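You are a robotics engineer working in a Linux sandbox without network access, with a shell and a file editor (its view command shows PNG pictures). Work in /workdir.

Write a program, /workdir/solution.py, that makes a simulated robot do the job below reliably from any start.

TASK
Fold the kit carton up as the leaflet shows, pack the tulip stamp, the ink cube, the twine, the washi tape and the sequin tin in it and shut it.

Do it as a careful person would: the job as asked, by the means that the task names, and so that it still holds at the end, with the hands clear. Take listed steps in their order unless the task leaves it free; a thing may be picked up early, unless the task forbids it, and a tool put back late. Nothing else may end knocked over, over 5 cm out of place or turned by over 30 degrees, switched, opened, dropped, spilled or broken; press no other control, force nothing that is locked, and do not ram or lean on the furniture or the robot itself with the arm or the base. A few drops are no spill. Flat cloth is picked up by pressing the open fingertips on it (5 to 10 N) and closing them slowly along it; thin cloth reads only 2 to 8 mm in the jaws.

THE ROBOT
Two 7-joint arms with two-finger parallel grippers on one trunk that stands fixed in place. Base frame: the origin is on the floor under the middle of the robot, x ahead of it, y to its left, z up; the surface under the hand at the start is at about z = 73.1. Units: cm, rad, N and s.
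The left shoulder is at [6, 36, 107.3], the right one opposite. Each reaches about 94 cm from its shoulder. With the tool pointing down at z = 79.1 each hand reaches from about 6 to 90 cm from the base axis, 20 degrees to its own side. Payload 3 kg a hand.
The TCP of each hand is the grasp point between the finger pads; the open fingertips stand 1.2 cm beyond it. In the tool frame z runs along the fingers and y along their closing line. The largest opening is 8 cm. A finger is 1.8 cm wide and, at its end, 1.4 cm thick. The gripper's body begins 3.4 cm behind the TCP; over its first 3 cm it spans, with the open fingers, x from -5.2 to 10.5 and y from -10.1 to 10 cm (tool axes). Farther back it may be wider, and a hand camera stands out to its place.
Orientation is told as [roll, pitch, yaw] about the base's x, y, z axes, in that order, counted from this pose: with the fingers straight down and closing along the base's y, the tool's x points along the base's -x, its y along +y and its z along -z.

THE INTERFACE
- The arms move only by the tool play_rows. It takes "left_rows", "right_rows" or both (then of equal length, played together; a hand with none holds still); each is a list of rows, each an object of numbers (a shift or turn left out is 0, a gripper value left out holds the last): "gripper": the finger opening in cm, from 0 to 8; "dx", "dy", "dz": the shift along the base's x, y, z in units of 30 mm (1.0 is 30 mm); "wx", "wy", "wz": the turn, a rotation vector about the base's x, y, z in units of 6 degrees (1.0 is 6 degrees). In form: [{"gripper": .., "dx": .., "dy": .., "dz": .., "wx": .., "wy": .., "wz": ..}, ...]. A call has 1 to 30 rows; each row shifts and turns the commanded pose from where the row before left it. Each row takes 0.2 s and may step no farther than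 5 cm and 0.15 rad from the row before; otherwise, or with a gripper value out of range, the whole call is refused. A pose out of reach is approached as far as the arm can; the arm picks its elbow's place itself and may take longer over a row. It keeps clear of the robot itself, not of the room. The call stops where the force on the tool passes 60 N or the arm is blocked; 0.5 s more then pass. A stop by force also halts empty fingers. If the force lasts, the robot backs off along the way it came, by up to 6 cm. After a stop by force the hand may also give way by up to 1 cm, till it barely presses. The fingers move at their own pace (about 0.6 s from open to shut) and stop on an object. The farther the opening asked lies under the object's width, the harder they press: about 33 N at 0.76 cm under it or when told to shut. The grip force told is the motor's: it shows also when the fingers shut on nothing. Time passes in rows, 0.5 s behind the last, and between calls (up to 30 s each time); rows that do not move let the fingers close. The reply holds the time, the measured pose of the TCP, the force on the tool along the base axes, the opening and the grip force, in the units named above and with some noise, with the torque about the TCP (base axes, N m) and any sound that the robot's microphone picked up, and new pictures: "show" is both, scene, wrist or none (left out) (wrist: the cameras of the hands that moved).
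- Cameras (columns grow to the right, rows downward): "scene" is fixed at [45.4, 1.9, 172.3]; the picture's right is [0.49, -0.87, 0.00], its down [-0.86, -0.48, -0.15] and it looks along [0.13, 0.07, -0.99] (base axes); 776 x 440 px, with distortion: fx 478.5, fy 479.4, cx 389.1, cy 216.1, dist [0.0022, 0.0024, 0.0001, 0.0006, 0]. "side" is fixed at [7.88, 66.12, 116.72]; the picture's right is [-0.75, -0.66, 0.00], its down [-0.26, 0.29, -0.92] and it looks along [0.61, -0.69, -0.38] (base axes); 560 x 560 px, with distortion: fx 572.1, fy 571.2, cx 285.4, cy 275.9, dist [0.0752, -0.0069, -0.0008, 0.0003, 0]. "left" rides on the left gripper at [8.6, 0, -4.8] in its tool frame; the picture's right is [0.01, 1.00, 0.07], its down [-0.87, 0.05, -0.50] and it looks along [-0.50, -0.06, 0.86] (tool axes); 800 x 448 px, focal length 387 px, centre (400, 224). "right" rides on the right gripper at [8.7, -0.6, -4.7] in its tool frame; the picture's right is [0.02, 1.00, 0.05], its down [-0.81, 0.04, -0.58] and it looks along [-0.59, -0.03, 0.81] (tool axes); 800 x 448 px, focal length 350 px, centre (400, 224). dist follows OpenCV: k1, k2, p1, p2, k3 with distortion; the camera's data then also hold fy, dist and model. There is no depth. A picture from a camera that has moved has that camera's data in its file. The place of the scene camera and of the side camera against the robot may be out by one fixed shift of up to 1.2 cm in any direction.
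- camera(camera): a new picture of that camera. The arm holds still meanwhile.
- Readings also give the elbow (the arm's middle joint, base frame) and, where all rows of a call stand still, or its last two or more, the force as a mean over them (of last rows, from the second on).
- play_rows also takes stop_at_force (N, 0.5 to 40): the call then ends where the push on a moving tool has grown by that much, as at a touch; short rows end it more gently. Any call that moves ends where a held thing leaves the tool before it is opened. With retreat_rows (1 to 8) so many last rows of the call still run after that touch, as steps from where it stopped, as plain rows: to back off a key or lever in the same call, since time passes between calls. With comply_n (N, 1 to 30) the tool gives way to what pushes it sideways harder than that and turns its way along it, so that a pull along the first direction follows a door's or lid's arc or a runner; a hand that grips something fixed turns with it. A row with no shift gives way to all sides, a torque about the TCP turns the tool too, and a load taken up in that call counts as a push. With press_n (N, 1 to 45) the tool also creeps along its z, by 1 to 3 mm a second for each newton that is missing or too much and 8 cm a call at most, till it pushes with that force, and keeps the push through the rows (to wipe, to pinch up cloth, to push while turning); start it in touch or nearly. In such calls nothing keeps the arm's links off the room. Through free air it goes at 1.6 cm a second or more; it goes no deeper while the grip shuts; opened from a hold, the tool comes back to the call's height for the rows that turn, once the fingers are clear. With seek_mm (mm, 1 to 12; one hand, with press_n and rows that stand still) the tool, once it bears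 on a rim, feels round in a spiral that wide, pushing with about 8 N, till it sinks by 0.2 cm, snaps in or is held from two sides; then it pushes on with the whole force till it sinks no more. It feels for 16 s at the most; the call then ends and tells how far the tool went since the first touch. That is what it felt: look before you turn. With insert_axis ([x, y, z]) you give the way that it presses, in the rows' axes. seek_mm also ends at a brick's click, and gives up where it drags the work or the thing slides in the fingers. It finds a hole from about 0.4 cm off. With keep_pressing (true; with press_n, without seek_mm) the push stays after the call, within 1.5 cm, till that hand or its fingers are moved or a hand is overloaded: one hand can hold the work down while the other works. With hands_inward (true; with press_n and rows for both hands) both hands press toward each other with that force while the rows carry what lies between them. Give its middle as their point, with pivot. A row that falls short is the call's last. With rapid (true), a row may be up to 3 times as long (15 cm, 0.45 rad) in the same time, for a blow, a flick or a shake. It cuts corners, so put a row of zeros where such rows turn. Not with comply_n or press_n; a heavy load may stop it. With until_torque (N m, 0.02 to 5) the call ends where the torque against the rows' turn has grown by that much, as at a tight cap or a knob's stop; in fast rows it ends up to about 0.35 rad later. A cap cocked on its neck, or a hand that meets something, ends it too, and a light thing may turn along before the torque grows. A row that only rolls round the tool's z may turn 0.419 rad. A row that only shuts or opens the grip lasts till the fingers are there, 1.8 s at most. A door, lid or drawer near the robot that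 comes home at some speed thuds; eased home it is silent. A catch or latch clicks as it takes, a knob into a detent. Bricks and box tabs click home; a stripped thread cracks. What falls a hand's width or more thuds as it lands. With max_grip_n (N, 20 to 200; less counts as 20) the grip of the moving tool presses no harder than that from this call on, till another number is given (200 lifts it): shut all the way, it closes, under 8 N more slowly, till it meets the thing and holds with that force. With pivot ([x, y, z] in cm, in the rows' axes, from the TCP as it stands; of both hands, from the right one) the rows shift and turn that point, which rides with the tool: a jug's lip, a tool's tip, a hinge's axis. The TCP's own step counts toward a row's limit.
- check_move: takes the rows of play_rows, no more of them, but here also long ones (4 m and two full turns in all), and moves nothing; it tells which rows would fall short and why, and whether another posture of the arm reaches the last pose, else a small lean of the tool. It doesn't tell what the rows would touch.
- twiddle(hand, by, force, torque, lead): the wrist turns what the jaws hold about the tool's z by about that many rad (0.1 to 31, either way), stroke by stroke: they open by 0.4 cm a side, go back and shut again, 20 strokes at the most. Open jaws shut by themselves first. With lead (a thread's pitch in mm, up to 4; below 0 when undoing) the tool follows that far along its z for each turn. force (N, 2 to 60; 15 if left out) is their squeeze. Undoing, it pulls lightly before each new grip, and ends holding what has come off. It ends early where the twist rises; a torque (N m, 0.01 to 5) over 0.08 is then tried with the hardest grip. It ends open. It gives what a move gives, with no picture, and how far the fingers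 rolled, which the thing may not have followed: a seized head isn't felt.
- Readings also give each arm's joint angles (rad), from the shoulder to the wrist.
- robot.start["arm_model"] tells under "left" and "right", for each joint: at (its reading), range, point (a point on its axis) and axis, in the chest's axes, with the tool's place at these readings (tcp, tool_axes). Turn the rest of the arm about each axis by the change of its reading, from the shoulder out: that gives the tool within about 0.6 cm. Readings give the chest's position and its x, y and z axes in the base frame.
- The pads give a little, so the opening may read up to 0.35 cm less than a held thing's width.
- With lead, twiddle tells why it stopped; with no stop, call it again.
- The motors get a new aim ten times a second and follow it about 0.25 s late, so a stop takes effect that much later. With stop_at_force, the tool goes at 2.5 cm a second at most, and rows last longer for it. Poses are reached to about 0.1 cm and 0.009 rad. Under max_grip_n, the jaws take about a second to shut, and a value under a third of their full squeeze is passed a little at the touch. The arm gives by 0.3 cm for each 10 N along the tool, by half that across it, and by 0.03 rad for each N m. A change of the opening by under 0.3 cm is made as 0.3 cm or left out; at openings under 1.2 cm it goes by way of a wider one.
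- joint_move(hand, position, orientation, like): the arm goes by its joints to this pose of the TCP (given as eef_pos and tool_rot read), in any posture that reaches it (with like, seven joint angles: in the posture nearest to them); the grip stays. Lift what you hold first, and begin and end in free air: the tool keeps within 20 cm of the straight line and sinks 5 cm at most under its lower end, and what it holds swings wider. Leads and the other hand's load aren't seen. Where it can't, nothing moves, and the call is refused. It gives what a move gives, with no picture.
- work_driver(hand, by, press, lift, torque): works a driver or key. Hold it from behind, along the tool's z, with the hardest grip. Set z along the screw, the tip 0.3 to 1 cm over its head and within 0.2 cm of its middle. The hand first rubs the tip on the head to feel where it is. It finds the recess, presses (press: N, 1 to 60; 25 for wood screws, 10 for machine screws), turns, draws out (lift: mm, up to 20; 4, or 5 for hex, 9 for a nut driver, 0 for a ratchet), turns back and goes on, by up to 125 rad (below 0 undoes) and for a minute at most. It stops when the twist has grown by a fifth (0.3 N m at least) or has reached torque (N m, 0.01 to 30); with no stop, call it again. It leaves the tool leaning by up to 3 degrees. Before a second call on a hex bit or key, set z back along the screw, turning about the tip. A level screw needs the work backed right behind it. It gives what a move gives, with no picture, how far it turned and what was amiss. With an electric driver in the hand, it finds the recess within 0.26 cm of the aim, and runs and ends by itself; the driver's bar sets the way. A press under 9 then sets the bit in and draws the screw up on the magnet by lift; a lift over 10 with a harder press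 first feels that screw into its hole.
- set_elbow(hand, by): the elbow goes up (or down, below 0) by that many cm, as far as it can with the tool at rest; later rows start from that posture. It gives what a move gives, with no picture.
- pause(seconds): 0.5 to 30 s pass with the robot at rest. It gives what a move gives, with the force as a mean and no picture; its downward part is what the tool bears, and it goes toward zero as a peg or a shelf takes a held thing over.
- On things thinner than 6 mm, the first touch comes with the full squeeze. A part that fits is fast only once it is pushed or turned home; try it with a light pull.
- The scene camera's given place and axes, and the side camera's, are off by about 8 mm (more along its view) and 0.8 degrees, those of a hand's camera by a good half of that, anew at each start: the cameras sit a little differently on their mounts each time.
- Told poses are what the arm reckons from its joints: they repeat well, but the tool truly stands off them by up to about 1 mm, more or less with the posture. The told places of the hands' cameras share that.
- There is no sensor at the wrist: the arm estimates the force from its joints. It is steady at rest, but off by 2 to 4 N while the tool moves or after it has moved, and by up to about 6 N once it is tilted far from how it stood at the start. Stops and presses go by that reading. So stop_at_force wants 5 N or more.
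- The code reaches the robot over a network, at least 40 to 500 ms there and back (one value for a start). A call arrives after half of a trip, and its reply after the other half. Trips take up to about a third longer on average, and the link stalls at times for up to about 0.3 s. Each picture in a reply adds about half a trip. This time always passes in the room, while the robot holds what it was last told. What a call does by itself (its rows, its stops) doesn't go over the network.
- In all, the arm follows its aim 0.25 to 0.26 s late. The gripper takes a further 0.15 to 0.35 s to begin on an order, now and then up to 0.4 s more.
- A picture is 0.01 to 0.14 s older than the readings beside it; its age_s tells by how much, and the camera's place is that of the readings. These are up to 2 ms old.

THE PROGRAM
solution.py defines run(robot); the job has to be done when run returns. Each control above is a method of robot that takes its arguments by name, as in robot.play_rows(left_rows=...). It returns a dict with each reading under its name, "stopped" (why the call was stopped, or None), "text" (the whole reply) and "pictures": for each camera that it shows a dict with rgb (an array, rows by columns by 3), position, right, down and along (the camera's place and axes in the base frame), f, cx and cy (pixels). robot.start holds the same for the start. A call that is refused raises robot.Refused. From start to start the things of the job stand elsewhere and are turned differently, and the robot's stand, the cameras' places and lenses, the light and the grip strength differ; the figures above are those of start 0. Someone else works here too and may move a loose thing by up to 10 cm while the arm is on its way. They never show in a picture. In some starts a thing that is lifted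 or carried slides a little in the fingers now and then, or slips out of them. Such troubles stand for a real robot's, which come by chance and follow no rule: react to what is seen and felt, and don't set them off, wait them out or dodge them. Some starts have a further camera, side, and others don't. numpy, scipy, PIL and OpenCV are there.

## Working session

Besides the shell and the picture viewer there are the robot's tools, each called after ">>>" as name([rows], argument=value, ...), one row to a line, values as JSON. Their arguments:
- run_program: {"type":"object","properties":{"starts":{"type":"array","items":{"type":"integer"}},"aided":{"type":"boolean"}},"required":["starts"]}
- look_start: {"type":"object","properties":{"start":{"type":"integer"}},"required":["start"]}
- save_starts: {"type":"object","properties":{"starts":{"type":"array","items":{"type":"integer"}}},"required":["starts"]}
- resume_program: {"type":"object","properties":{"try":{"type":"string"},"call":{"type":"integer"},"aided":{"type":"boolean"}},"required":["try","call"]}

Start 0 reads:
time: 0.0
left_eef_pos: [58.83, 33.89, 102.01]
left_tool_rot: [0.0, 0.0, 0.0]
left_contact_force: [0.0, 0.0, 0.0]
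left_moment: [0.0, 0.0, 0.0]
left_finger_gap: 8.0
left_grasp_force: 0.1
left_joint angles: [0.044, 0.002, -0.003, 2.206, 0.0, 0.935, 0.038]
left_elbow: [14.3, 35.71, 138.91]
right_eef_pos: [61.85, -17.8, 98.84]
right_tool_rot: [0.0, 0.0, 0.0]
right_contact_force: [0.0, 0.0, 0.0]
right_moment: [0.0, 0.0, 0.0]
right_finger_gap: 8.0
right_grasp_force: 0.0
right_joint angles: [0.237, 0.206, 0.08, 2.025, -0.021, 0.911, 0.33]
right_elbow: [20.02, -31.9, 136.51]
chest position: [-0.0, 0.0, 107.3]
chest axes: [[1.0, 0.0002, 0.0], [-0.0002, 1.0, 0.0], [0.0, 0.0, 1.0]]
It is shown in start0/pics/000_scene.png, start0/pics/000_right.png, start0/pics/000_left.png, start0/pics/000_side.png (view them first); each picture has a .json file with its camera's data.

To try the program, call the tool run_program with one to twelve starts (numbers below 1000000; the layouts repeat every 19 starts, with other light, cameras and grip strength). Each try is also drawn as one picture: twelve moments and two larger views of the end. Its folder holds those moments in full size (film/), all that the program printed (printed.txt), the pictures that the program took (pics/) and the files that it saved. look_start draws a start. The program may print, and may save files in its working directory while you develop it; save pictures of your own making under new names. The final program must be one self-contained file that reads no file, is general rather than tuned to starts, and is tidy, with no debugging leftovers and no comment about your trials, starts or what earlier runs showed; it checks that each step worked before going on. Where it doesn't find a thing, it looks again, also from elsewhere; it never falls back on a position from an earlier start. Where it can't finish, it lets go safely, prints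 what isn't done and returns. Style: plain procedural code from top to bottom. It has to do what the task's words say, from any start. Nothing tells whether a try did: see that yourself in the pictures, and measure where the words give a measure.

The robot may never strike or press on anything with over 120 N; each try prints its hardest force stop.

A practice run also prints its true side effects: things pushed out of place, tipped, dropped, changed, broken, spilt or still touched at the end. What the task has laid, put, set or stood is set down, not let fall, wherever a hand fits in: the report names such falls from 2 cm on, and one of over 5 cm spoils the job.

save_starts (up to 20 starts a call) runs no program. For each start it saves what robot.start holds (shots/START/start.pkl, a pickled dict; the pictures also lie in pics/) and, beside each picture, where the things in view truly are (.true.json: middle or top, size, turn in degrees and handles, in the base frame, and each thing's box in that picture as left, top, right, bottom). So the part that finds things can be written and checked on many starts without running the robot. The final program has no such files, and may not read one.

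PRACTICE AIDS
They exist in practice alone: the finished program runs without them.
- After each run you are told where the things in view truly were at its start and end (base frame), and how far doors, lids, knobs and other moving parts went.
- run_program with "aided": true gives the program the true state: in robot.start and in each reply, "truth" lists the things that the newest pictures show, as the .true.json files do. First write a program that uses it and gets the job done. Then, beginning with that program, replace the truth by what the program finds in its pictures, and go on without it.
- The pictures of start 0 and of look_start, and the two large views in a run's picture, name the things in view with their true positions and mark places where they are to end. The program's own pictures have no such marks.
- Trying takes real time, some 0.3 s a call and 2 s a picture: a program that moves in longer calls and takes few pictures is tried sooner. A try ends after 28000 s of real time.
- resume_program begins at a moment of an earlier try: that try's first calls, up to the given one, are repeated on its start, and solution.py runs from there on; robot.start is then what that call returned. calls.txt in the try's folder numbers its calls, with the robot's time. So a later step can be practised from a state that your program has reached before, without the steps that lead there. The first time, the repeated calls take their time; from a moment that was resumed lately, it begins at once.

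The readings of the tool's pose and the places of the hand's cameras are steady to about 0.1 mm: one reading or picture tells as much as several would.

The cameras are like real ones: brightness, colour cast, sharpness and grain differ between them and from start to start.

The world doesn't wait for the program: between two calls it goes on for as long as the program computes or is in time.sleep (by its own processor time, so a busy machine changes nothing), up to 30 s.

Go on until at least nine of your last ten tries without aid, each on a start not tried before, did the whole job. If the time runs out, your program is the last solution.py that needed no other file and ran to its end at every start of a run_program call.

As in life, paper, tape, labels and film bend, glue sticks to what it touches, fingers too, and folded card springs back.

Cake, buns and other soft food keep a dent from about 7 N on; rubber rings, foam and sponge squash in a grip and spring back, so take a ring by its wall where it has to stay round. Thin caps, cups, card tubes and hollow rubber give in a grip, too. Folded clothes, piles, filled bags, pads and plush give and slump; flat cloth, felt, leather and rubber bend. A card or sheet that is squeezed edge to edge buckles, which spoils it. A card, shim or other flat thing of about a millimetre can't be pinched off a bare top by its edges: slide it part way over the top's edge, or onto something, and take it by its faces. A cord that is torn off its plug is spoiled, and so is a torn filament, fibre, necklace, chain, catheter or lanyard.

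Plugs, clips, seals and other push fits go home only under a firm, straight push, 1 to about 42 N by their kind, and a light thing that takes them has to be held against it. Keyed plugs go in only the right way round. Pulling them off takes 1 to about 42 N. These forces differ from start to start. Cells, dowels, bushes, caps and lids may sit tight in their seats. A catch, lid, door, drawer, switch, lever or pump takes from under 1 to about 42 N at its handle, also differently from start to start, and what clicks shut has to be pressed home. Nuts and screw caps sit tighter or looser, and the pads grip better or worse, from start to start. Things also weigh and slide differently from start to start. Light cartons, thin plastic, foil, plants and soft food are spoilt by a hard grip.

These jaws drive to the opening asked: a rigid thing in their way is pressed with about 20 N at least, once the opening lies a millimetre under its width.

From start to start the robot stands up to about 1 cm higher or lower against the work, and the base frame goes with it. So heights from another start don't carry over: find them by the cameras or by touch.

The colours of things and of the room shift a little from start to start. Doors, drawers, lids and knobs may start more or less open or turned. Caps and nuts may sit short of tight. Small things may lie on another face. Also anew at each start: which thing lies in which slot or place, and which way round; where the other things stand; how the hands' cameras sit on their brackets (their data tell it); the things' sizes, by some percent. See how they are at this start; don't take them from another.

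```bash
cd /workdir; ls -laR . | head -60; for f in start0/pics/*.json; do echo $f; cat $f; echo; done; nproc; free -g; python3 -c "import cv2, scipy, numpy; print(cv2.__version__, scipy.__version__, numpy.__version__)"
```

```text
.:
total 16
drwxr-xr-x  4 agent agent 4096 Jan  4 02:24 .
drwxr-xr-x 22 root  root  4096 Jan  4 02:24 ..
drwxr-xr-x  2 agent agent 4096 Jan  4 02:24 pics
drwxr-xr-x  3 agent agent 4096 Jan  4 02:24 start0

./pics:
total 8
drwxr-xr-x 2 agent agent 4096 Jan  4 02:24 .
drwxr-xr-x 4 agent agent 4096 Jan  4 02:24 ..

./start0:
total 12
drwxr-xr-x 3 agent agent 4096 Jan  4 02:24 .
drwxr-xr-x 4 agent agent 4096 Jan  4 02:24 ..
drwxr-xr-x 2 agent agent 4096 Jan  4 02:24 pics

./start0/pics:
total 2008
drwxr-xr-x 2 agent agent   4096 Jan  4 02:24 .
drwxr-xr-x 3 agent agent   4096 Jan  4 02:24 ..
-rw-r--r-- 1 agent agent    195 Jan  1  1970 000_left.json
-rw-r--r-- 1 agent agent 426667 Jan  1  1970 000_left.png
-rw-r--r-- 1 agent agent    198 Jan  1  1970 000_right.json
-rw-r--r-- 1 agent agent 513120 Jan  1  1970 000_right.png
-rw-r--r-- 1 agent agent    269 Jan  1  1970 000_scene.json
-rw-r--r-- 1 agent agent 574393 Jan  1  1970 000_scene.png
-rw-r--r-- 1 agent agent    274 Jan  1  1970 000_side.json
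-rw-r--r-- 1 agent agent 507828 Jan  1  1970 000_side.png
start0/pics/000_left.json
{"position": [50.39, 33.9, 106.85], "right": [-0.0117, 0.9972, -0.074], "down": [0.8669, 0.047, 0.4961], "along": [0.4982, -0.0585, -0.8651], "f": 386.7, "cx": 400.0, "cy": 224.0, "age_s": 0.052}
start0/pics/000_right.json
{"position": [53.14, -18.37, 103.57], "right": [-0.0155, 0.9985, -0.0532], "down": [0.8104, 0.0437, 0.5842], "along": [0.5857, -0.0341, -0.8099], "f": 350.3, "cx": 400.0, "cy": 224.0, "age_s": 0.05}
start0/pics/000_scene.json
{"position": [45.4, 1.9, 172.3], "right": [0.4902, -0.8716, 0.0], "down": [-0.8618, -0.4847, -0.1499], "along": [0.1306, 0.0735, -0.9887], "f": 478.5, "cx": 389.1, "cy": 216.1, "fy": 479.4, "dist": [0.0022, 0.0024, 0.0001, 0.0006, 0], "model": "radial", "age_s": 0.081}
start0/pics/000_side.json
{"position": [7.88, 66.12, 116.72], "right": [-0.7479, -0.6638, 0.0], "down": [-0.2555, 0.2879, -0.923], "along": [0.6127, -0.6903, -0.3849], "f": 572.1, "cx": 285.4, "cy": 275.9, "fy": 571.2, "dist": [0.0752, -0.0069, -0.0008, 0.0003, 0], "model": "radial", "age_s": 0.073}
2
               total        used        free      shared  buff/cache   available
Mem:               3           0           3           0           0           3
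Swap:              0           0           0
4.12.0 1.16.1 2.3.5
```

View /workdir/start0/pics/000_scene.png

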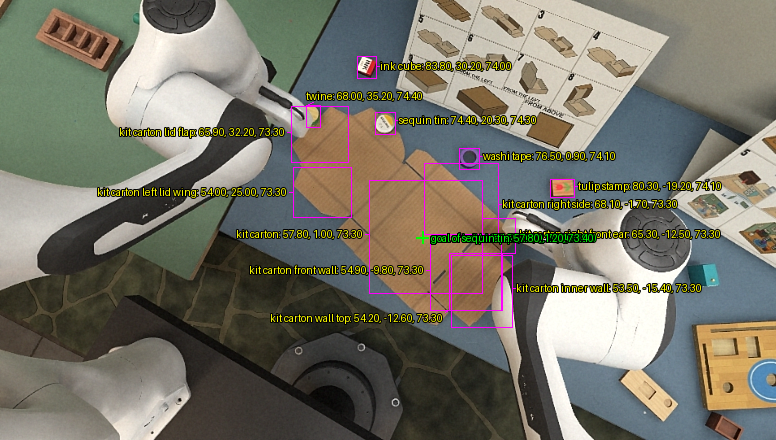

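View /workdir/start0/pics/000_right.png

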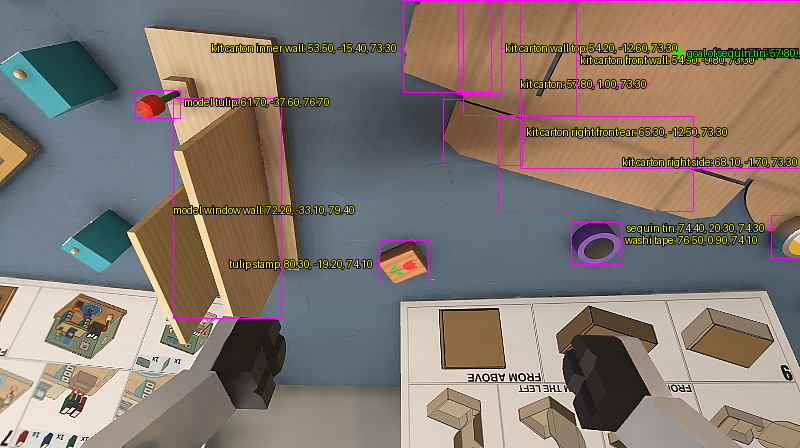

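View /workdir/start0/pics/000_left.png

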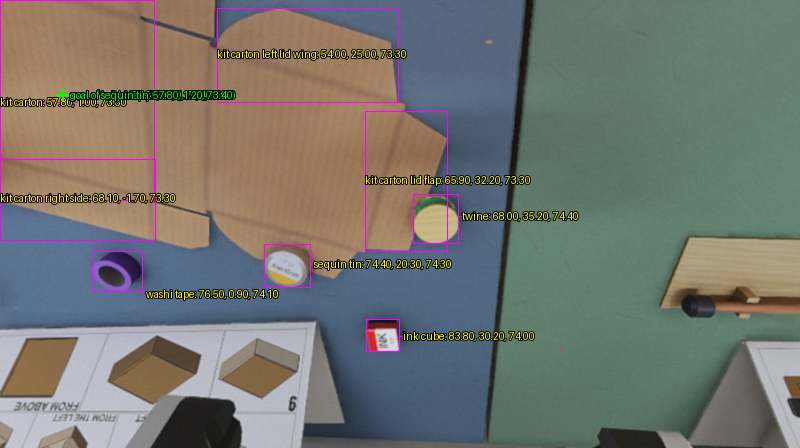

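View /workdir/start0/pics/000_side.png

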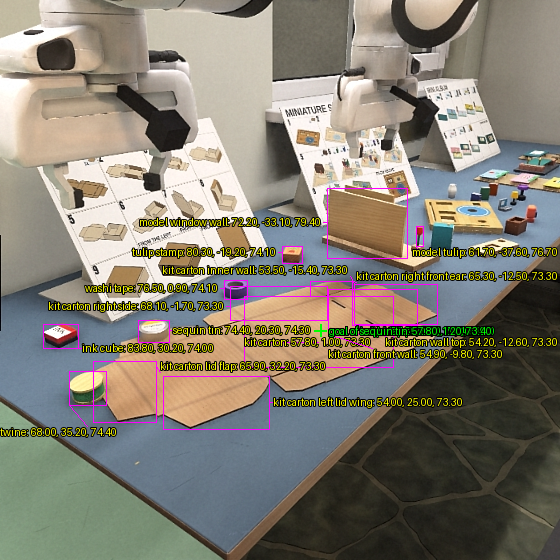

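>>> save_starts(starts=[0,1,2,3,4,5,6,7,8,9,10,11,12,13,14,15,16,17,18,19])

```text
shots/0: start.pkl, pics/000_scene.true.json, pics/000_right.true.json, pics/000_left.true.json, pics/000_side.true.json
shots/1: start.pkl, pics/000_scene.true.json, pics/000_right.true.json, pics/000_left.true.json, pics/000_side.true.json
shots/2: start.pkl, pics/000_scene.true.json, pics/000_right.true.json, pics/000_left.true.json, pics/000_side.true.json
shots/3: start.pkl, pics/000_scene.true.json, pics/000_right.true.json, pics/000_left.true.json, pics/000_side.true.json
shots/4: start.pkl, pics/000_scene.true.json, pics/000_right.true.json, pics/000_left.true.json, pics/000_side.true.json
shots/5: start.pkl, pics/000_scene.true.json, pics/000_right.true.json, pics/000_left.true.json, pics/000_side.true.json
shots/6: start.pkl, pics/000_scene.true.json, pics/000_right.true.json, pics/000_left.true.json, pics/000_side.true.json
shots/7: start.pkl, pics/000_scene.true.json, pics/000_right.true.json, pics/000_left.true.json, pics/000_side.true.json
shots/8: start.pkl, pics/000_scene.true.json, pics/000_right.true.json, pics/000_left.true.json, pics/000_side.true.json
shots/9: start.pkl, pics/000_scene.true.json, pics/000_right.true.json, pics/000_left.true.json, pics/000_side.true.json
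shots/10: start.pkl, pics/000_scene.true.json, pics/000_right.true.json, pics/000_left.true.json, pics/000_side.true.json
shots/11: start.pkl, pics/000_scene.true.json, pics/000_right.true.json, pics/000_left.true.json, pics/000_side.true.json
shots/12: start.pkl, pics/000_scene.true.json, pics/000_right.true.json, pics/000_left.true.json, pics/000_side.true.json
shots/13: start.pkl, pics/000_scene.true.json, pics/000_right.true.json, pics/000_left.true.json, pics/000_side.true.json
shots/14: start.pkl, pics/000_scene.true.json, pics/000_right.true.json, pics/000_left.true.json, pics/000_side.true.json
shots/15: start.pkl, pics/000_scene.true.json, pics/000_right.true.json, pics/000_left.true.json, pics/000_side.true.json
shots/16: start.pkl, pics/000_scene.true.json, pics/000_right.true.json, pics/000_left.true.json, pics/000_side.true.json
shots/17: start.pkl, pics/000_scene.true.json, pics/000_right.true.json, pics/000_left.true.json, pics/000_side.true.json
shots/18: start.pkl, pics/000_scene.true.json, pics/000_right.true.json, pics/000_left.true.json, pics/000_side.true.json
shots/19: start.pkl, pics/000_scene.true.json, pics/000_right.true.json, pics/000_left.true.json, pics/000_side.true.json
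```

```bash
cd /workdir; ls -la shots/0 shots/0/pics; for f in shots/0/pics/*.true.json; do echo $f; cat $f; echo; done; python3 -c "
import pickle
s=pickle.load(open('shots/0/start.pkl','rb'))
for k,v in s.items():
    if k=='pictures':
        for c,p in v.items(): print(c,{a:(b if a!='rgb' else b.shape) for a,b in p.items()})
    else: print(k,':',v)
"
```

```text
shots/0:
total 4040
drwxr-xr-x  3 agent agent    4096 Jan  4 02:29 .
drwxr-xr-x 22 agent agent    4096 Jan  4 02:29 ..
drwxr-xr-x  2 agent agent    4096 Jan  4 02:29 pics
-rw-r--r--  1 agent agent 4120743 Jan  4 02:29 start.pkl

shots/0/pics:
total 2024
drwxr-xr-x 2 agent agent   4096 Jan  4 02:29 .
drwxr-xr-x 3 agent agent   4096 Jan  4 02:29 ..
-rw-r--r-- 1 agent agent    195 Jan  1  1970 000_left.json
-rw-r--r-- 1 agent agent 433028 Jan  1  1970 000_left.png
-rw-r--r-- 1 agent agent   2796 Jan  1  1970 000_left.true.json
-rw-r--r-- 1 agent agent    198 Jan  1  1970 000_right.json
-rw-r--r-- 1 agent agent 511594 Jan  1  1970 000_right.png
-rw-r--r-- 1 agent agent   2879 Jan  1  1970 000_right.true.json
-rw-r--r-- 1 agent agent    269 Jan  1  1970 000_scene.json
-rw-r--r-- 1 agent agent 575634 Jan  1  1970 000_scene.png
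-rw-r--r-- 1 agent agent   2948 Jan  1  1970 000_scene.true.json
-rw-r--r-- 1 agent agent    274 Jan  1  1970 000_side.json
-rw-r--r-- 1 agent agent 503956 Jan  1  1970 000_side.png
-rw-r--r-- 1 agent agent   3004 Jan  1  1970 000_side.true.json
shots/0/pics/000_left.true.json
{"time_s": 0.0, "things": [{"name": "kit carton", "centre": [57.8, 1.0, 73.3], "size": [16.3, 17.3, 0.3], "yaw": -15.0, "tilt": 0, "foot_top_z": [73.1, 73.4], "box": [0, 0, 154, 200]}, {"name": "tulip stamp", "centre": [80.3, -19.2, 74.1], "size": [3.6, 4.4, 2.0], "yaw": 31.0, "tilt": 0, "foot_top_z": [73.1, 75.1]}, {"name": "kit carton inside", "top": [57.8, 1.2, 73.4], "size": [13.6, 13.6], "yaw": -15.0}, {"name": "ink cube", "centre": [83.8, 30.2, 74.0], "size": [3.4, 3.4, 1.8], "yaw": -174.0, "tilt": 0, "foot_top_z": [73.1, 74.9], "box": [366, 319, 399, 351]}, {"name": "twine", "centre": [68.0, 35.2, 74.4], "size": [4.0, 4.0, 2.1], "yaw": -81.0, "tilt": 5, "foot_top_z": [73.1, 75.7], "box": [413, 194, 458, 243]}, {"name": "washi tape", "centre": [76.5, 0.9, 74.1], "size": [4.1, 4.1, 1.9], "yaw": 75.0, "tilt": 0, "foot_top_z": [73.1, 75.0], "box": [92, 251, 142, 291]}, {"name": "sequin tin", "centre": [74.4, 20.3, 74.3], "size": [4.5, 4.5, 1.7], "yaw": -117.0, "tilt": 0, "foot_top_z": [73.4, 75.1], "box": [264, 244, 310, 287]}, {"name": "kit carton right front ear", "centre": [65.3, -12.5, 73.3], "handles": [[64.3, -14.6, 73.3]], "moves": "turns", "axis": [-0.97, 0.25, 0.0], "pivot": [66.1, -9.7, 73.3], "now": 0.0, "shut_open": [90.0, 0.0]}, {"name": "model window wall", "centre": [72.2, -33.1, 79.4], "size": [19.9, 0.6, 11.5], "yaw": -4.0, "tilt": 0, "foot_top_z": [73.7, 85.1]}, {"name": "kit carton inner wall", "centre": [53.5, -15.4, 73.3], "handles": [[53.0, -17.0, 73.3]], "moves": "turns",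 "axis": [-0.97, 0.25, 0.0], "pivot": [54.1, -12.9, 73.3], "now": 0.0, "shut_open": [90.0, 0.0]}, {"name": "kit carton wall top", "centre": [54.2, -12.6, 73.3], "moves": "turns", "axis": [-0.97, 0.25, 0.0], "pivot": [54.3, -12.3, 73.3], "now": 0.0, "shut_open": [90.0, 0.0]}, {"name": "kit carton front wall", "centre": [54.9, -9.8, 73.3], "moves": "turns", "axis": [-0.97, 0.25, 0.0], "pivot": [55.6, -7.3, 73.3], "now": -0.0, "shut_open": [90.0, 0.0]}, {"name": "model tulip", "centre": [61.7, -37.6, 76.7], "size": [1.5, 1.5, 6.2], "yaw": -94.0, "tilt": 0, "foot_top_z": [73.6, 79.8]}, {"name": "kit carton lid flap", "centre": [65.9, 32.2, 73.3], "handles": [[66.3, 33.5, 73.3]], "moves": "turns", "axis": [0.97, -0.25, 0.0], "pivot": [65.4, 30.1, 73.3], "now": -0.0, "shut_open": [90.0, 0.0], "box": [365, 111, 447, 251]}, {"name": "kit carton left lid wing", "centre": [54.0, 25.0, 73.3], "handles": [[52.9, 26.6, 73.3]], "moves": "turns", "axis": [0.25, 0.97, 0.0], "pivot": [55.9, 24.2, 73.3], "now": 0.0, "shut_open": [90.0, 0.0], "box": [217, 8, 398, 102]}, {"name": "kit carton right side", "centre": [68.1, -1.7, 73.3], "moves": "turns", "axis": [-0.25, -0.97, 0.0], "pivot": [65.7, -1.0, 73.3], "now": 0.0, "shut_open": [90.0, 0.0], "box": [0, 159, 155, 240]}]}
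shots/0/pics/000_right.true.json
{"time_s": 0.0, "things": [{"name": "kit carton", "centre": [57.8, 1.0, 73.3], "size": [16.3, 17.3, 0.3], "yaw": -15.0, "tilt": 0, "foot_top_z": [73.1, 73.4], "box": [520, 0, 800, 168]}, {"name": "tulip stamp", "centre": [80.3, -19.2, 74.1], "size": [3.6, 4.4, 2.0], "yaw": 31.0, "tilt": 0, "foot_top_z": [73.1, 75.1], "box": [379, 240, 428, 283]}, {"name": "kit carton inside", "top": [57.8, 1.2, 73.4], "size": [13.6, 13.6], "yaw": -15.0}, {"name": "ink cube", "centre": [83.8, 30.2, 74.0], "size": [3.4, 3.4, 1.8], "yaw": -174.0, "tilt": 0, "foot_top_z": [73.1, 74.9]}, {"name": "twine", "centre": [68.0, 35.2, 74.4], "size": [4.0, 4.0, 2.1], "yaw": -81.0, "tilt": 5, "foot_top_z": [73.1, 75.7]}, {"name": "washi tape", "centre": [76.5, 0.9, 74.1], "size": [4.1, 4.1, 1.9], "yaw": 75.0, "tilt": 0, "foot_top_z": [73.1, 75.0], "box": [571, 222, 621, 264]}, {"name": "sequin tin", "centre": [74.4, 20.3, 74.3], "size": [4.5, 4.5, 1.7], "yaw": -117.0, "tilt": 0, "foot_top_z": [73.4, 75.1], "box": [771, 215, 800, 258]}, {"name": "kit carton right front ear", "centre": [65.3, -12.5, 73.3], "handles": [[64.3, -14.6, 73.3]], "moves": "turns", "axis": [-0.97, 0.25, 0.0], "pivot": [66.1, -9.7, 73.3], "now": 0.0, "shut_open": [90.0, 0.0], "box": [443, 99, 522, 165]}, {"name": "model window wall", "centre": [72.2, -33.1, 79.4], "size": [19.9, 0.6, 11.5], "yaw": -4.0, "tilt": 0, "foot_top_z": [73.7, 85.1], "box": [173, 98, 281, 318]}, {"name": "kit carton inner wall", "centre": [53.5, -15.4, 73.3], "handles": [[53.0, -17.0, 73.3]], "moves": "turns", "axis": [-0.97, 0.25, 0.0], "pivot": [54.1, -12.9, 73.3], "now": 0.0, "shut_open": [90.0, 0.0], "box": [403, 0, 491, 92]}, {"name": "kit carton wall top", "centre": [54.2, -12.6, 73.3], "moves": "turns", "axis": [-0.97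, 0.25, 0.0], "pivot": [54.3, -12.3, 73.3], "now": 0.0, "shut_open": [90.0, 0.0], "box": [458, 0, 501, 94]}, {"name": "kit carton front wall", "centre": [54.9, -9.8, 73.3], "moves": "turns", "axis": [-0.97, 0.25, 0.0], "pivot": [55.6, -7.3, 73.3], "now": -0.0, "shut_open": [90.0, 0.0], "box": [463, 0, 576, 115]}, {"name": "model tulip", "centre": [61.7, -37.6, 76.7], "size": [1.5, 1.5, 6.2], "yaw": -94.0, "tilt": 0, "foot_top_z": [73.6, 79.8], "box": [135, 90, 180, 118]}, {"name": "kit carton lid flap", "centre": [65.9, 32.2, 73.3], "handles": [[66.3, 33.5, 73.3]], "moves": "turns", "axis": [0.97, -0.25, 0.0], "pivot": [65.4, 30.1, 73.3], "now": -0.0, "shut_open": [90.0, 0.0]}, {"name": "kit carton left lid wing", "centre": [54.0, 25.0, 73.3], "handles": [[52.9, 26.6, 73.3]], "moves": "turns", "axis": [0.25, 0.97, 0.0], "pivot": [55.9, 24.2, 73.3], "now": 0.0, "shut_open": [90.0, 0.0]}, {"name": "kit carton right side", "centre": [68.1, -1.7, 73.3], "moves": "turns", "axis": [-0.25, -0.97, 0.0], "pivot": [65.7, -1.0, 73.3], "now": 0.0, "shut_open": [90.0, 0.0], "box": [498, 116, 693, 211]}]}
shots/0/pics/000_scene.true.json
{"time_s": 0.0, "things": [{"name": "kit carton", "centre": [57.8, 1.0, 73.3], "size": [16.3, 17.3, 0.3], "yaw": -15.0, "tilt": 0, "foot_top_z": [73.1, 73.4], "box": [369, 180, 482, 293]}, {"name": "tulip stamp", "centre": [80.3, -19.2, 74.1], "size": [3.6, 4.4, 2.0], "yaw": 31.0, "tilt": 0, "foot_top_z": [73.1, 75.1], "box": [550, 179, 574, 197]}, {"name": "kit carton inside", "top": [57.8, 1.2, 73.4], "size": [13.6, 13.6], "yaw": -15.0}, {"name": "ink cube", "centre": [83.8, 30.2, 74.0], "size": [3.4, 3.4, 1.8], "yaw": -174.0, "tilt": 0, "foot_top_z": [73.1, 74.9], "box": [357, 56, 376, 78]}, {"name": "twine", "centre": [68.0, 35.2, 74.4], "size": [4.0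, 4.0, 2.1], "yaw": -81.0, "tilt": 5, "foot_top_z": [73.1, 75.7], "box": [306, 105, 320, 127]}, {"name": "washi tape", "centre": [76.5, 0.9, 74.1], "size": [4.1, 4.1, 1.9], "yaw": 75.0, "tilt": 0, "foot_top_z": [73.1, 75.0], "box": [459, 148, 479, 169]}, {"name": "sequin tin", "centre": [74.4, 20.3, 74.3], "size": [4.5, 4.5, 1.7], "yaw": -117.0, "tilt": 0, "foot_top_z": [73.4, 75.1], "box": [375, 112, 395, 134]}, {"name": "kit carton right front ear", "centre": [65.3, -12.5, 73.3], "handles": [[64.3, -14.6, 73.3]], "moves": "turns", "axis": [-0.97, 0.25, 0.0], "pivot": [66.1, -9.7, 73.3], "now": 0.0, "shut_open": [90.0, 0.0], "box": [482, 218, 515, 253]}, {"name": "model window wall", "centre": [72.2, -33.1, 79.4], "size": [19.9, 0.6, 11.5], "yaw": -4.0, "tilt": 0, "foot_top_z": [73.7, 85.1]}, {"name": "kit carton inner wall", "centre": [53.5, -15.4, 73.3], "handles": [[53.0, -17.0, 73.3]], "moves": "turns", "axis": [-0.97, 0.25, 0.0], "pivot": [54.1, -12.9, 73.3], "now": 0.0, "shut_open": [90.0, 0.0], "box": [451, 255, 512, 327]}, {"name": "kit carton wall top", "centre": [54.2, -12.6, 73.3], "moves": "turns", "axis": [-0.97, 0.25, 0.0], "pivot": [54.3, -12.3, 73.3], "now": 0.0, "shut_open": [90.0, 0.0], "box": [449, 253, 502, 310]}, {"name": "kit carton front wall", "centre": [54.9, -9.8, 73.3], "moves": "turns", "axis": [-0.97, 0.25, 0.0], "pivot": [55.6, -7.3, 73.3], "now": -0.0, "shut_open": [90.0, 0.0], "box": [430, 236, 501, 310]}, {"name": "model tulip", "centre": [61.7, -37.6, 76.7], "size": [1.5, 1.5, 6.2], "yaw": -94.0, "tilt": 0, "foot_top_z": [73.6, 79.8]}, {"name": "kit carton lid flap", "centre": [65.9, 32.2, 73.3], "handles": [[66.3, 33.5, 73.3]], "moves": "turns", "axis": [0.97, -0.25, 0.0], "pivot": [65.4, 30.1, 73.3], "now": -0.0, "shut_open": [90.0, 0.0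], "box": [291, 106, 348, 162]}, {"name": "kit carton left lid wing", "centre": [54.0, 25.0, 73.3], "handles": [[52.9, 26.6, 73.3]], "moves": "turns", "axis": [0.25, 0.97, 0.0], "pivot": [55.9, 24.2, 73.3], "now": 0.0, "shut_open": [90.0, 0.0], "box": [293, 167, 351, 217]}, {"name": "kit carton right side", "centre": [68.1, -1.7, 73.3], "moves": "turns", "axis": [-0.25, -0.97, 0.0], "pivot": [65.7, -1.0, 73.3], "now": 0.0, "shut_open": [90.0, 0.0], "box": [424, 163, 498, 234]}]}
shots/0/pics/000_side.true.json
{"time_s": 0.0, "things": [{"name": "kit carton", "centre": [57.8, 1.0, 73.3], "size": [16.3, 17.3, 0.3], "yaw": -15.0, "tilt": 0, "foot_top_z": [73.1, 73.4], "box": [244, 296, 393, 367]}, {"name": "tulip stamp", "centre": [80.3, -19.2, 74.1], "size": [3.6, 4.4, 2.0], "yaw": 31.0, "tilt": 0, "foot_top_z": [73.1, 75.1], "box": [282, 246, 302, 263]}, {"name": "kit carton inside", "top": [57.8, 1.2, 73.4], "size": [13.6, 13.6], "yaw": -15.0}, {"name": "ink cube", "centre": [83.8, 30.2, 74.0], "size": [3.4, 3.4, 1.8], "yaw": -174.0, "tilt": 0, "foot_top_z": [73.1, 74.9], "box": [43, 324, 78, 348]}, {"name": "twine", "centre": [68.0, 35.2, 74.4], "size": [4.0, 4.0, 2.1], "yaw": -81.0, "tilt": 5, "foot_top_z": [73.1, 75.7], "box": [69, 371, 106, 405]}, {"name": "washi tape", "centre": [76.5, 0.9, 74.1], "size": [4.1, 4.1, 1.9], "yaw": 75.0, "tilt": 0, "foot_top_z": [73.1, 75.0], "box": [224, 280, 247, 299]}, {"name": "sequin tin", "centre": [74.4, 20.3, 74.3], "size": [4.5, 4.5, 1.7], "yaw": -117.0, "tilt": 0, "foot_top_z": [73.4, 75.1], "box": [138, 320, 169, 342]}, {"name": "kit carton right front ear", "centre": [65.3, -12.5, 73.3], "handles": [[64.3, -14.6, 73.3]], "moves": "turns", "axis": [-0.97, 0.25, 0.0], "pivot": [66.1, -9.7, 73.3], "now": 0.0, "shut_open": [90.0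, 0.0], "box": [310, 281, 352, 296]}, {"name": "model window wall", "centre": [72.2, -33.1, 79.4], "size": [19.9, 0.6, 11.5], "yaw": -4.0, "tilt": 0, "foot_top_z": [73.7, 85.1], "box": [327, 188, 407, 258]}, {"name": "kit carton inner wall", "centre": [53.5, -15.4, 73.3], "handles": [[53.0, -17.0, 73.3]], "moves": "turns", "axis": [-0.97, 0.25, 0.0], "pivot": [54.1, -12.9, 73.3], "now": 0.0, "shut_open": [90.0, 0.0], "box": [354, 284, 437, 324]}, {"name": "kit carton wall top", "centre": [54.2, -12.6, 73.3], "moves": "turns", "axis": [-0.97, 0.25, 0.0], "pivot": [54.3, -12.3, 73.3], "now": 0.0, "shut_open": [90.0, 0.0], "box": [352, 289, 417, 325]}, {"name": "kit carton front wall", "centre": [54.9, -9.8, 73.3], "moves": "turns", "axis": [-0.97, 0.25, 0.0], "pivot": [55.6, -7.3, 73.3], "now": -0.0, "shut_open": [90.0, 0.0], "box": [328, 289, 417, 334]}, {"name": "model tulip", "centre": [61.7, -37.6, 76.7], "size": [1.5, 1.5, 6.2], "yaw": -94.0, "tilt": 0, "foot_top_z": [73.6, 79.8], "box": [416, 226, 423, 246]}, {"name": "kit carton lid flap", "centre": [65.9, 32.2, 73.3], "handles": [[66.3, 33.5, 73.3]], "moves": "turns", "axis": [0.97, -0.25, 0.0], "pivot": [65.4, 30.1, 73.3], "now": -0.0, "shut_open": [90.0, 0.0], "box": [93, 361, 156, 422]}, {"name": "kit carton left lid wing", "centre": [54.0, 25.0, 73.3], "handles": [[52.9, 26.6, 73.3]], "moves": "turns", "axis": [0.25, 0.97, 0.0], "pivot": [55.9, 24.2, 73.3], "now": 0.0, "shut_open": [90.0, 0.0], "box": [163, 376, 269, 429]}, {"name": "kit carton right side", "centre": [68.1, -1.7, 73.3], "moves": "turns", "axis": [-0.25, -0.97, 0.0], "pivot": [65.7, -1.0, 73.3], "now": 0.0, "shut_open": [90.0, 0.0], "box": [230, 286, 327, 320]}]}
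stopped : None
text : time: 0.0
left_eef_pos: [58.83, 33.89, 102.01]
left_tool_rot: [0.0, 0.0, 0.0]
left_contact_force: [0.0, 0.0, 0.0]
left_moment: [0.0, 0.0, 0.0]
left_finger_gap: 8.0
left_grasp_force: 0.1
left_joint angles: [0.044, 0.002, -0.003, 2.206, 0.0, 0.935, 0.038]
left_elbow: [14.3, 35.71, 138.91]
right_eef_pos: [61.85, -17.8, 98.84]
right_tool_rot: [0.0, 0.0, 0.0]
right_contact_force: [0.0, 0.0, 0.0]
right_moment: [0.0, 0.0, 0.0]
right_finger_gap: 8.0
right_grasp_force: 0.0
right_joint angles: [0.237, 0.206, 0.08, 2.025, -0.021, 0.911, 0.33]
right_elbow: [20.02, -31.9, 136.51]
chest position: [-0.0, 0.0, 107.3]
chest axes: [[1.0, 0.0002, 0.0], [-0.0002, 1.0, 0.0], [0.0, 0.0, 1.0]]
time : 0.0
left_eef_pos : [58.83, 33.89, 102.01]
left_tool_rot : [0.0, 0.0, 0.0]
left_contact_force : [0.0, 0.0, 0.0]
left_moment : [0.0, 0.0, 0.0]
left_finger_gap : 8.0
left_grasp_force : 0.1
left_joint angles : [0.044, 0.002, -0.003, 2.206, 0.0, 0.935, 0.038]
left_elbow : [14.3, 35.71, 138.91]
right_eef_pos : [61.85, -17.8, 98.84]
right_tool_rot : [0.0, 0.0, 0.0]
right_contact_force : [0.0, 0.0, 0.0]
right_moment : [0.0, 0.0, 0.0]
right_finger_gap : 8.0
right_grasp_force : 0.0
right_joint angles : [0.237, 0.206, 0.08, 2.025, -0.021, 0.911, 0.33]
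right_elbow : [20.02, -31.9, 136.51]
chest position : [-0.0, 0.0, 107.3]
chest axes : [[1.0, 0.0002, 0.0], [-0.0002, 1.0, 0.0], [0.0, 0.0, 1.0]]
scene {'position': array([ 45.4,   1.9, 172.3]), 'right': array([ 0.4902, -0.8716,  0.    ]), 'down': array([-0.8618, -0.4847, -0.1499]), 'along': array([ 0.1306,  0.0735, -0.9887]), 'f': 478.5, 'cx': 389.1, 'cy': 216.1, 'fy': 479.4, 'dist': array([0.0022, 0.0024, 0.0001, 0.0006, 0.    ]), 'model': 'radial', 'age_s': 0.081, 'rgb': (440, 776, 3)}
right {'position': array([ 53.14, -18.37, 103.57]), 'right': array([-0.0155,  0.9985, -0.0532]), 'down': array([0.8104, 0.0437, 0.5842]), 'along': array([ 0.5857, -0.0341, -0.8099]), 'f': 350.3, 'cx': 400.0, 'cy': 224.0, 'age_s': 0.05, 'rgb': (448, 800, 3)}
left {'position': array([ 50.39,  33.9 , 106.85]), 'right': array([-0.0117,  0.9972, -0.074 ]), 'down': array([0.8669, 0.047 , 0.4961]), 'along': array([ 0.4982, -0.0585, -0.8651]), 'f': 386.7, 'cx': 400.0, 'cy': 224.0, 'age_s': 0.052, 'rgb': (448, 800, 3)}
side {'position': array([  7.88,  66.12, 116.72]), 'right': array([-0.7479, -0.6638,  0.    ]), 'down': array([-0.2555,  0.2879, -0.923 ]), 'along': array([ 0.6127, -0.6903, -0.3849]), 'f': 572.1, 'cx': 285.4, 'cy': 275.9, 'fy': 571.2, 'dist': array([ 0.0752, -0.0069, -0.0008,  0.0003,  0.    ]), 'model': 'radial', 'age_s': 0.073, 'rgb': (560, 560, 3)}
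arm_model : {'left': {'at': [0.04433, 0.00105, -0.00436, 2.20575, 0.00017, 0.93462, 0.0391], 'range': [[-2.86234, 2.86234], [-1.72788, 1.72788], [-2.86234, 2.86234], [0.10472, 3.03687], [-2.86234, 2.86234], [-0.57596, 3.12414], [-3.64774, 2.07694]], 'point': [[6.0, 36.0, 0.0], [6.0, 36.0, 0.0], [6.03, 36.0, 31.6], [14.28, 35.67, 31.59], [50.04, 34.23, 15.41], [50.04, 34.23, 15.41], [58.83, 33.88, 4.71]], 'axis': [[0.0, 0.0, -1.0], [0.0444, 0.999, 0.0], [-0.0011, 0.0, -1.0], [0.0401, 0.9992, 0.0], [-0.8038, 0.0322, 0.5941], [0.0399, 0.9992, -0.0002], [0.0, 0.0002, 1.0]], 'slides': [False, False, False, False, False, False, False], 'tcp': [58.83, 33.88, -5.29], 'tool_axes': [[-1.0, 0.0009, 0.0], [0.0009, 1.0, -0.0002], [0.0, -0.0002, -1.0]]}, 'right': {'at': [0.23824, 0.20647, 0.07976, 2.02458, -0.02059, 0.91159, 0.32899], 'range': [[-2.86234, 2.86234], [-1.72788, 1.72788], [-2.86234, 2.86234], [0.10472, 3.03687], [-2.86234, 2.86234], [-0.57596, 3.12414], [-3.64774, 2.07694]], 'point': [[6.0, -36.0, 0.0], [6.0, -36.0, 0.0], [12.3, -34.47, 30.93], [19.96, -31.93, 29.24], [53.52, -20.66, 12.23], [53.52, -20.66, 12.23], [61.85, -17.82, 1.53]], 'axis': [[0.0, 0.0, 1.0], [-0.2359, 0.9718, 0.0], [0.1992, 0.0484, 0.9788], [-0.3109, 0.9503, 0.0163], [0.7479, 0.2552, -0.6128], [-0.3228, 0.9465, 0.0001], [-0.0004, 0.0, -1.0]], 'slides': [False, False, False, False, False, False, False], 'tcp': [61.84, -17.82, -8.47], 'tool_axes': [[-1.0, 0.0003, 0.0004], [0.0003, 1.0, 0.0], [-0.0004, 0.0, -1.0]]}}
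```

```bash
cd /workdir; mkdir -p v; cat > mont.py <<'E'
import sys,cv2,numpy as np
def mont(files,out,cols=3,w=640):
    ims=[]
    for f in files:
        im=cv2.imread(f) if isinstance(f,str) else f
        if im is None: continue
        s=w/im.shape[1]; im=cv2.resize(im,None,fx=s,fy=s,interpolation=cv2.INTER_AREA if s<1 else cv2.INTER_CUBIC)
        if isinstance(f,str): cv2.putText(im,f[-28:],(4,14),0,0.45,(0,255,255),1)
        ims.append(im)
    h=max(i.shape[0] for i in ims); w=max(i.shape[1] for i in ims)
    rows=(len(ims)+cols-1)//cols
    M=np.zeros((rows*h,cols*w,3),np.uint8)
    for k,i in enumerate(ims): M[k//cols*h:k//cols*h+i.shape[0],k%cols*w:k%cols*w+i.shape[1]]=i
    cv2.imwrite(out,M)
if __name__=='__main__':
    mont(sys.argv[4:],sys.argv[1],int(sys.argv[2]),int(sys.argv[3]))
E
python3 mont.py v/a.jpg 3 620 $(for i in 1 2 3 4 5 6 7 8 9; do echo shots/$i/pics/000_scene.png; done)
python3 mont.py v/b.jpg 3 620 $(for i in 10 11 12 13 14 15 16 17 18; do echo shots/$i/pics/000_scene.png; done)
python3 - <<'E'
import json,pickle
for i in range(20):
    t=json.load(open(f'shots/{i}/pics/000_scene.true.json'))['things']
    s=pickle.load(open(f'shots/{i}/start.pkl','rb'))
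    d={x['name']:x for x in t}
    c=d['kit carton']
    print(i,c['centre'],c['size'],c['yaw'],d['kit carton inside']['size'],list(s['pictures']),s['left_eef_pos'],s['right_eef_pos'])
    print('    ',' | '.join(f"{n[:5]} {d[n]['centre']} {d[n]['size']} t{d[n]['tilt']}" if n in d else n+' ??' for n in ['tulip stamp','ink cube','twine','washi tape','sequin tin']))
E
```

```text
0 [57.8, 1.0, 73.3] [16.3, 17.3, 0.3] -15.0 [13.6, 13.6] ['scene', 'right', 'left', 'side'] [58.83, 33.89, 102.01] [61.85, -17.8, 98.84]
     tulip [80.3, -19.2, 74.1] [3.6, 4.4, 2.0] t0 | ink c [83.8, 30.2, 74.0] [3.4, 3.4, 1.8] t0 | twine [68.0, 35.2, 74.4] [4.0, 4.0, 2.1] t5 | washi [76.5, 0.9, 74.1] [4.1, 4.1, 1.9] t0 | sequi [74.4, 20.3, 74.3] [4.5, 4.5, 1.7] t0
1 [62.2, -19.7, 72.1] [16.3, 17.3, 0.3] 13.0 [13.6, 13.6] ['scene', 'right', 'left', 'side'] [49.9, 23.86, 97.68] [51.82, -29.65, 97.66]
     tulip [77.9, 14.4, 73.0] [3.6, 4.4, 2.0] t0 | ink c [81.3, 9.1, 73.0] [3.6, 3.6, 1.9] t0 | twine [84.5, -4.1, 73.0] [3.9, 3.9, 2.0] t0 | washi [70.6, 22.1, 73.0] [4.2, 4.2, 1.9] t0 | sequi [81.3, -21.0, 72.9] [4.3, 4.3, 1.9] t0
2 [51.3, -2.3, 73.1] [16.3, 17.3, 0.3] -19.0 [13.6, 13.6] ['scene', 'right', 'left', 'side'] [55.48, 21.88, 101.67] [52.61, -17.3, 100.89]
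     tulip [73.5, 17.0, 74.1] [3.6, 4.4, 2.0] t3 | ink c [67.3, -32.7, 73.9] [3.6, 3.6, 1.8] t0 | twine [71.8, 8.2, 73.9] [4.0, 4.0, 2.0] t0 | washi [74.2, -10.6, 73.8] [4.2, 4.2, 1.7] t0 | sequi [83.4, 19.0, 73.8] [4.9, 4.9, 1.7] t0
3 [52.2, 5.3, 72.6] [16.3, 17.3, 0.3] 34.0 [13.6, 13.6] ['scene', 'right', 'left', 'side'] [65.58, 23.77, 106.78] [59.36, -24.32, 97.6]
     tulip [75.9, -4.9, 73.4] [3.6, 4.4, 2.0] t0 | ink c [72.2, -26.0, 73.4] [3.6, 3.6, 2.0] t0 | twine [65.0, -19.2, 73.4] [3.6, 3.6, 1.9] t0 | washi [75.8, 11.5, 73.4] [4.3, 4.3, 1.9] t0 | sequi [77.9, 19.6, 73.3] [4.2, 4.2, 1.8] t0
4 [53.5, -10.4, 72.2] [16.3, 17.3, 0.3] -5.0 [13.6, 13.6] ['scene', 'right', 'left', 'side'] [50.37, 11.94, 101.52] [55.98, -34.0, 101.84]
     tulip [76.8, -11.5, 73.0] [3.6, 4.4, 2.0] t0 | ink c [73.0, -0.7, 73.0] [3.5, 3.5, 2.0] t0 | twine [77.5, 3.8, 73.1] [3.5, 3.5, 2.1] t0 | washi [75.9, 19.1, 73.0] [4.2, 4.2, 1.8] t0 | sequi [71.8, -19.2, 72.9] [4.9, 4.9, 1.8] t0
5 [53.2, 5.5, 72.4] [16.3, 17.3, 0.3] -42.0 [13.6, 13.6] ['scene', 'right', 'left', 'side'] [60.68, 30.9, 99.11] [58.35, -26.22, 96.33]
     tulip [75.3, 21.4, 73.6] [3.6, 4.4, 2.0] t0 | ink c [71.6, -13.4, 73.3] [3.3, 3.3, 2.0] t0 | twine [69.3, -24.9, 73.3] [3.6, 3.6, 1.9] t0 | washi [73.8, -4.4, 73.3] [4.4, 4.4, 1.9] t0 | sequi [77.0, 7.1, 73.2] [4.4, 4.4, 1.9] t0
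6 [47.5, -15.3, 73.5] [16.3, 17.3, 0.3] 38.0 [13.6, 13.6] ['scene', 'right', 'left', 'side'] [64.55, 23.53, 104.39] [64.7, -25.13, 96.53]
     tulip [65.5, 16.4, 74.3] [3.6, 4.4, 2.0] t0 | ink c [63.5, 4.2, 74.3] [3.4, 3.4, 2.0] t0 | twine [70.9, -6.5, 74.3] [3.7, 3.7, 1.9] t0 | washi [70.4, -19.0, 74.2] [4.7, 4.7, 1.9] t0 | sequi [74.4, 27.9, 74.2] [4.5, 4.5, 1.8] t0
7 [50.5, -9.0, 73.9] [16.3, 17.3, 0.3] 36.0 [13.6, 13.6] ['scene', 'right', 'left', 'side'] [50.47, 17.81, 106.99] [48.87, -20.45, 103.84]
     tulip [75.2, -22.4, 74.7] [3.6, 4.4, 2.0] t0 | ink c [71.9, -10.3, 74.7] [3.3, 3.3, 2.0] t0 | twine [75.8, 14.9, 74.7] [3.6, 3.6, 2.0] t0 | washi [67.8, 15.1, 74.7] [4.5, 4.5, 1.9] t0 | sequi [71.1, -4.8, 74.6] [4.4, 4.4, 1.8] t0
8 [55.6, -7.4, 74.1] [16.3, 17.3, 0.3] -3.0 [13.6, 13.6] ['scene', 'right', 'left', 'side'] [54.25, 19.0, 106.4] [49.18, -24.92, 99.78]
     tulip [64.7, 24.8, 75.2] [3.6, 4.4, 2.0] t5 | ink c [75.5, -5.6, 74.9] [3.8, 3.8, 1.9] t0 | twine [78.5, -13.1, 74.9] [3.7, 3.7, 2.0] t0 | washi [78.9, 8.7, 74.8] [4.6, 4.6, 1.7] t0 | sequi [86.8, -26.8, 74.9] [4.7, 4.7, 1.9] t0
9 [60.9, -11.0, 72.8] [16.3, 17.3, 0.3] 0.0 [13.6, 13.6] ['scene', 'right', 'left', 'side'] [57.83, 24.91, 99.71] [57.32, -22.38, 105.63]
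     tulip [89.4, 19.6, 73.7] [3.6, 4.4, 2.0] t0 | ink c [84.4, -5.1, 73.6] [3.3, 3.3, 1.8] t0 | twine [70.4, 25.3, 73.6] [4.1, 4.1, 1.9] t0 | washi [84.1, -31.5, 73.6] [4.1, 4.1, 1.7] t0 | sequi [79.7, 4.6, 73.6] [4.9, 4.9, 1.9] t0
10 [62.2, -15.5, 73.9] [16.3, 17.3, 0.3] 2.0 [13.6, 13.6] ['scene', 'right', 'left', 'side'] [66.35, 19.98, 99.94] [52.41, -29.83, 98.55]
     tulip [81.2, 10.5, 74.8] [3.6, 4.4, 2.0] t0 | ink c [89.6, 18.3, 74.7] [3.6, 3.6, 1.9] t0 | twine [80.8, -23.4, 74.8] [3.7, 3.7, 2.1] t0 | washi [83.3, -18.3, 74.6] [4.3, 4.3, 1.7] t0 | sequi [79.3, 17.9, 74.6] [4.3, 4.3, 1.7] t0
11 [62.0, -15.2, 73.3] [16.3, 17.3, 0.3] -22.0 [13.6, 13.6] ['scene', 'right', 'left', 'side'] [58.09, 17.14, 98.99] [49.41, -27.52, 98.99]
     tulip [76.4, 23.5, 74.1] [3.6, 4.4, 2.0] t0 | ink c [87.9, 4.9, 74.1] [3.5, 3.5, 1.9] t0 | twine [79.3, -13.0, 74.2] [3.7, 3.7, 2.2] t0 | washi [76.0, -34.9, 74.0] [4.2, 4.2, 1.7] t0 | sequi [74.4, -26.8, 74.1] [4.9, 4.9, 1.9] t0
12 [48.6, -9.0, 73.7] [16.3, 17.3, 0.3] -5.0 [13.6, 13.6] ['scene', 'right', 'left', 'side'] [48.01, 6.82, 100.94] [48.43, -33.7, 103.23]
     tulip [66.7, -0.7, 74.5] [3.6, 4.4, 2.0] t0 | ink c [68.5, -25.5, 74.5] [3.4, 3.4, 2.0] t0 | twine [73.1, -17.3, 74.6] [3.8, 3.8, 2.1] t0 | washi [78.7, -42.9, 74.4] [4.4, 4.4, 1.7] t0 | sequi [65.8, 10.1, 74.5] [4.9, 4.9, 1.8] t0
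13 [57.2, -1.3, 73.4] [16.3, 17.3, 0.3] -9.0 [13.6, 13.6] ['scene', 'right', 'left', 'side'] [57.24, 16.63, 103.44] [49.22, -25.24, 106.18]
     tulip [81.4, 0.3, 74.3] [3.6, 4.4, 2.0] t0 | ink c [78.8, 13.1, 74.2] [3.4, 3.4, 1.9] t0 | twine [71.6, -18.4, 74.3] [3.9, 3.9, 2.0] t0 | washi [80.9, -32.5, 74.1] [4.4, 4.4, 1.7] t0 | sequi [77.4, -5.0, 74.2] [4.7, 4.7, 1.8] t0
14 [56.4, -1.9, 72.9] [16.3, 17.3, 0.3] -24.0 [13.6, 13.6] ['scene', 'right', 'left', 'side'] [62.1, 28.83, 99.03] [57.09, -25.92, 106.27]
     tulip [71.8, -24.0, 73.8] [3.6, 4.4, 2.0] t0 | ink c [75.3, 19.5, 74.0] [3.6, 3.6, 1.8] t0 | twine [82.5, 30.5, 73.8] [3.8, 3.8, 2.0] t0 | washi [73.6, 7.7, 74.0] [4.7, 4.7, 1.8] t0 | sequi [79.5, -4.3, 73.6] [4.6, 4.6, 1.7] t0
15 [60.9, -8.4, 73.0] [16.3, 17.3, 0.3] -10.0 [13.6, 13.6] ['scene', 'right', 'left', 'side'] [46.62, 24.69, 104.98] [54.59, -24.09, 104.84]
     tulip [73.7, 23.8, 74.1] [3.6, 4.4, 2.0] t8 | ink c [72.1, 16.2, 74.1] [3.5, 3.5, 2.0] t0 | twine [75.7, -20.3, 73.8] [3.8, 3.8, 2.0] t0 | washi [80.2, 3.7, 73.7] [4.6, 4.6, 1.7] t0 | sequi [80.4, -3.1, 73.8] [4.5, 4.5, 1.9] t0
16 [61.0, 16.9, 72.5] [16.3, 17.3, 0.3] -171.0 [13.6, 13.6] ['scene', 'right', 'left', 'side'] [60.01, 34.46, 102.82] [64.59, -10.92, 100.51]
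     tulip [78.9, -2.0, 73.3] [3.6, 4.4, 2.0] t0 | ink c [77.2, 16.4, 73.3] [3.8, 3.8, 2.0] t0 | twine [78.2, 25.9, 73.3] [3.6, 3.6, 1.9] t0 | washi [84.1, -16.1, 73.2] [4.2, 4.2, 1.8] t0 | sequi [77.2, 32.3, 73.2] [4.3, 4.3, 1.7] t0
17 [59.1, -3.4, 73.7] [16.3, 17.3, 0.3] 37.0 [13.6, 13.6] ['scene', 'right', 'left', 'side'] [46.03, 25.18, 104.57] [58.72, -27.74, 106.51]
     tulip [83.1, 6.8, 74.6] [3.6, 4.4, 2.0] t0 | ink c [80.4, -4.9, 74.6] [3.8, 3.8, 1.9] t0 | twine [74.9, 26.5, 74.6] [3.5, 3.5, 2.0] t0 | washi [81.8, -14.4, 74.4] [4.4, 4.4, 1.7] t0 | sequi [77.0, 19.8, 74.5] [4.7, 4.7, 1.8] t0
18 [48.1, 4.8, 72.8] [16.3, 17.3, 0.3] -5.0 [13.6, 13.6] ['scene', 'right', 'left', 'side'] [59.85, 25.69, 97.39] [53.08, -19.48, 103.66]
     tulip [65.4, 16.1, 73.7] [3.6, 4.4, 2.0] t0 | ink c [67.5, 8.2, 73.6] [3.7, 3.7, 1.8] t0 | twine [70.2, -3.6, 73.7] [3.5, 3.5, 2.2] t0 | washi [63.4, -19.6, 73.6] [4.7, 4.7, 1.8] t0 | sequi [73.9, 14.5, 73.6] [4.5, 4.5, 1.8] t0
19 [57.8, 1.0, 73.3] [16.3, 17.3, 0.3] -15.0 [13.6, 13.6] ['scene', 'right', 'left', 'side'] [52.57, 34.77, 97.36] [56.71, -19.1, 97.71]
     tulip [80.3, -19.2, 74.1] [3.6, 4.4, 2.0] t0 | ink c [83.8, 30.2, 74.0] [3.4, 3.4, 1.8] t0 | twine [68.0, 35.1, 74.4] [4.0, 4.0, 2.1] t5 | washi [76.5, 0.9, 74.1] [4.1, 4.1, 1.9] t0 | sequi [74.4, 20.3, 74.3] [4.5, 4.5, 1.7] t0
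```

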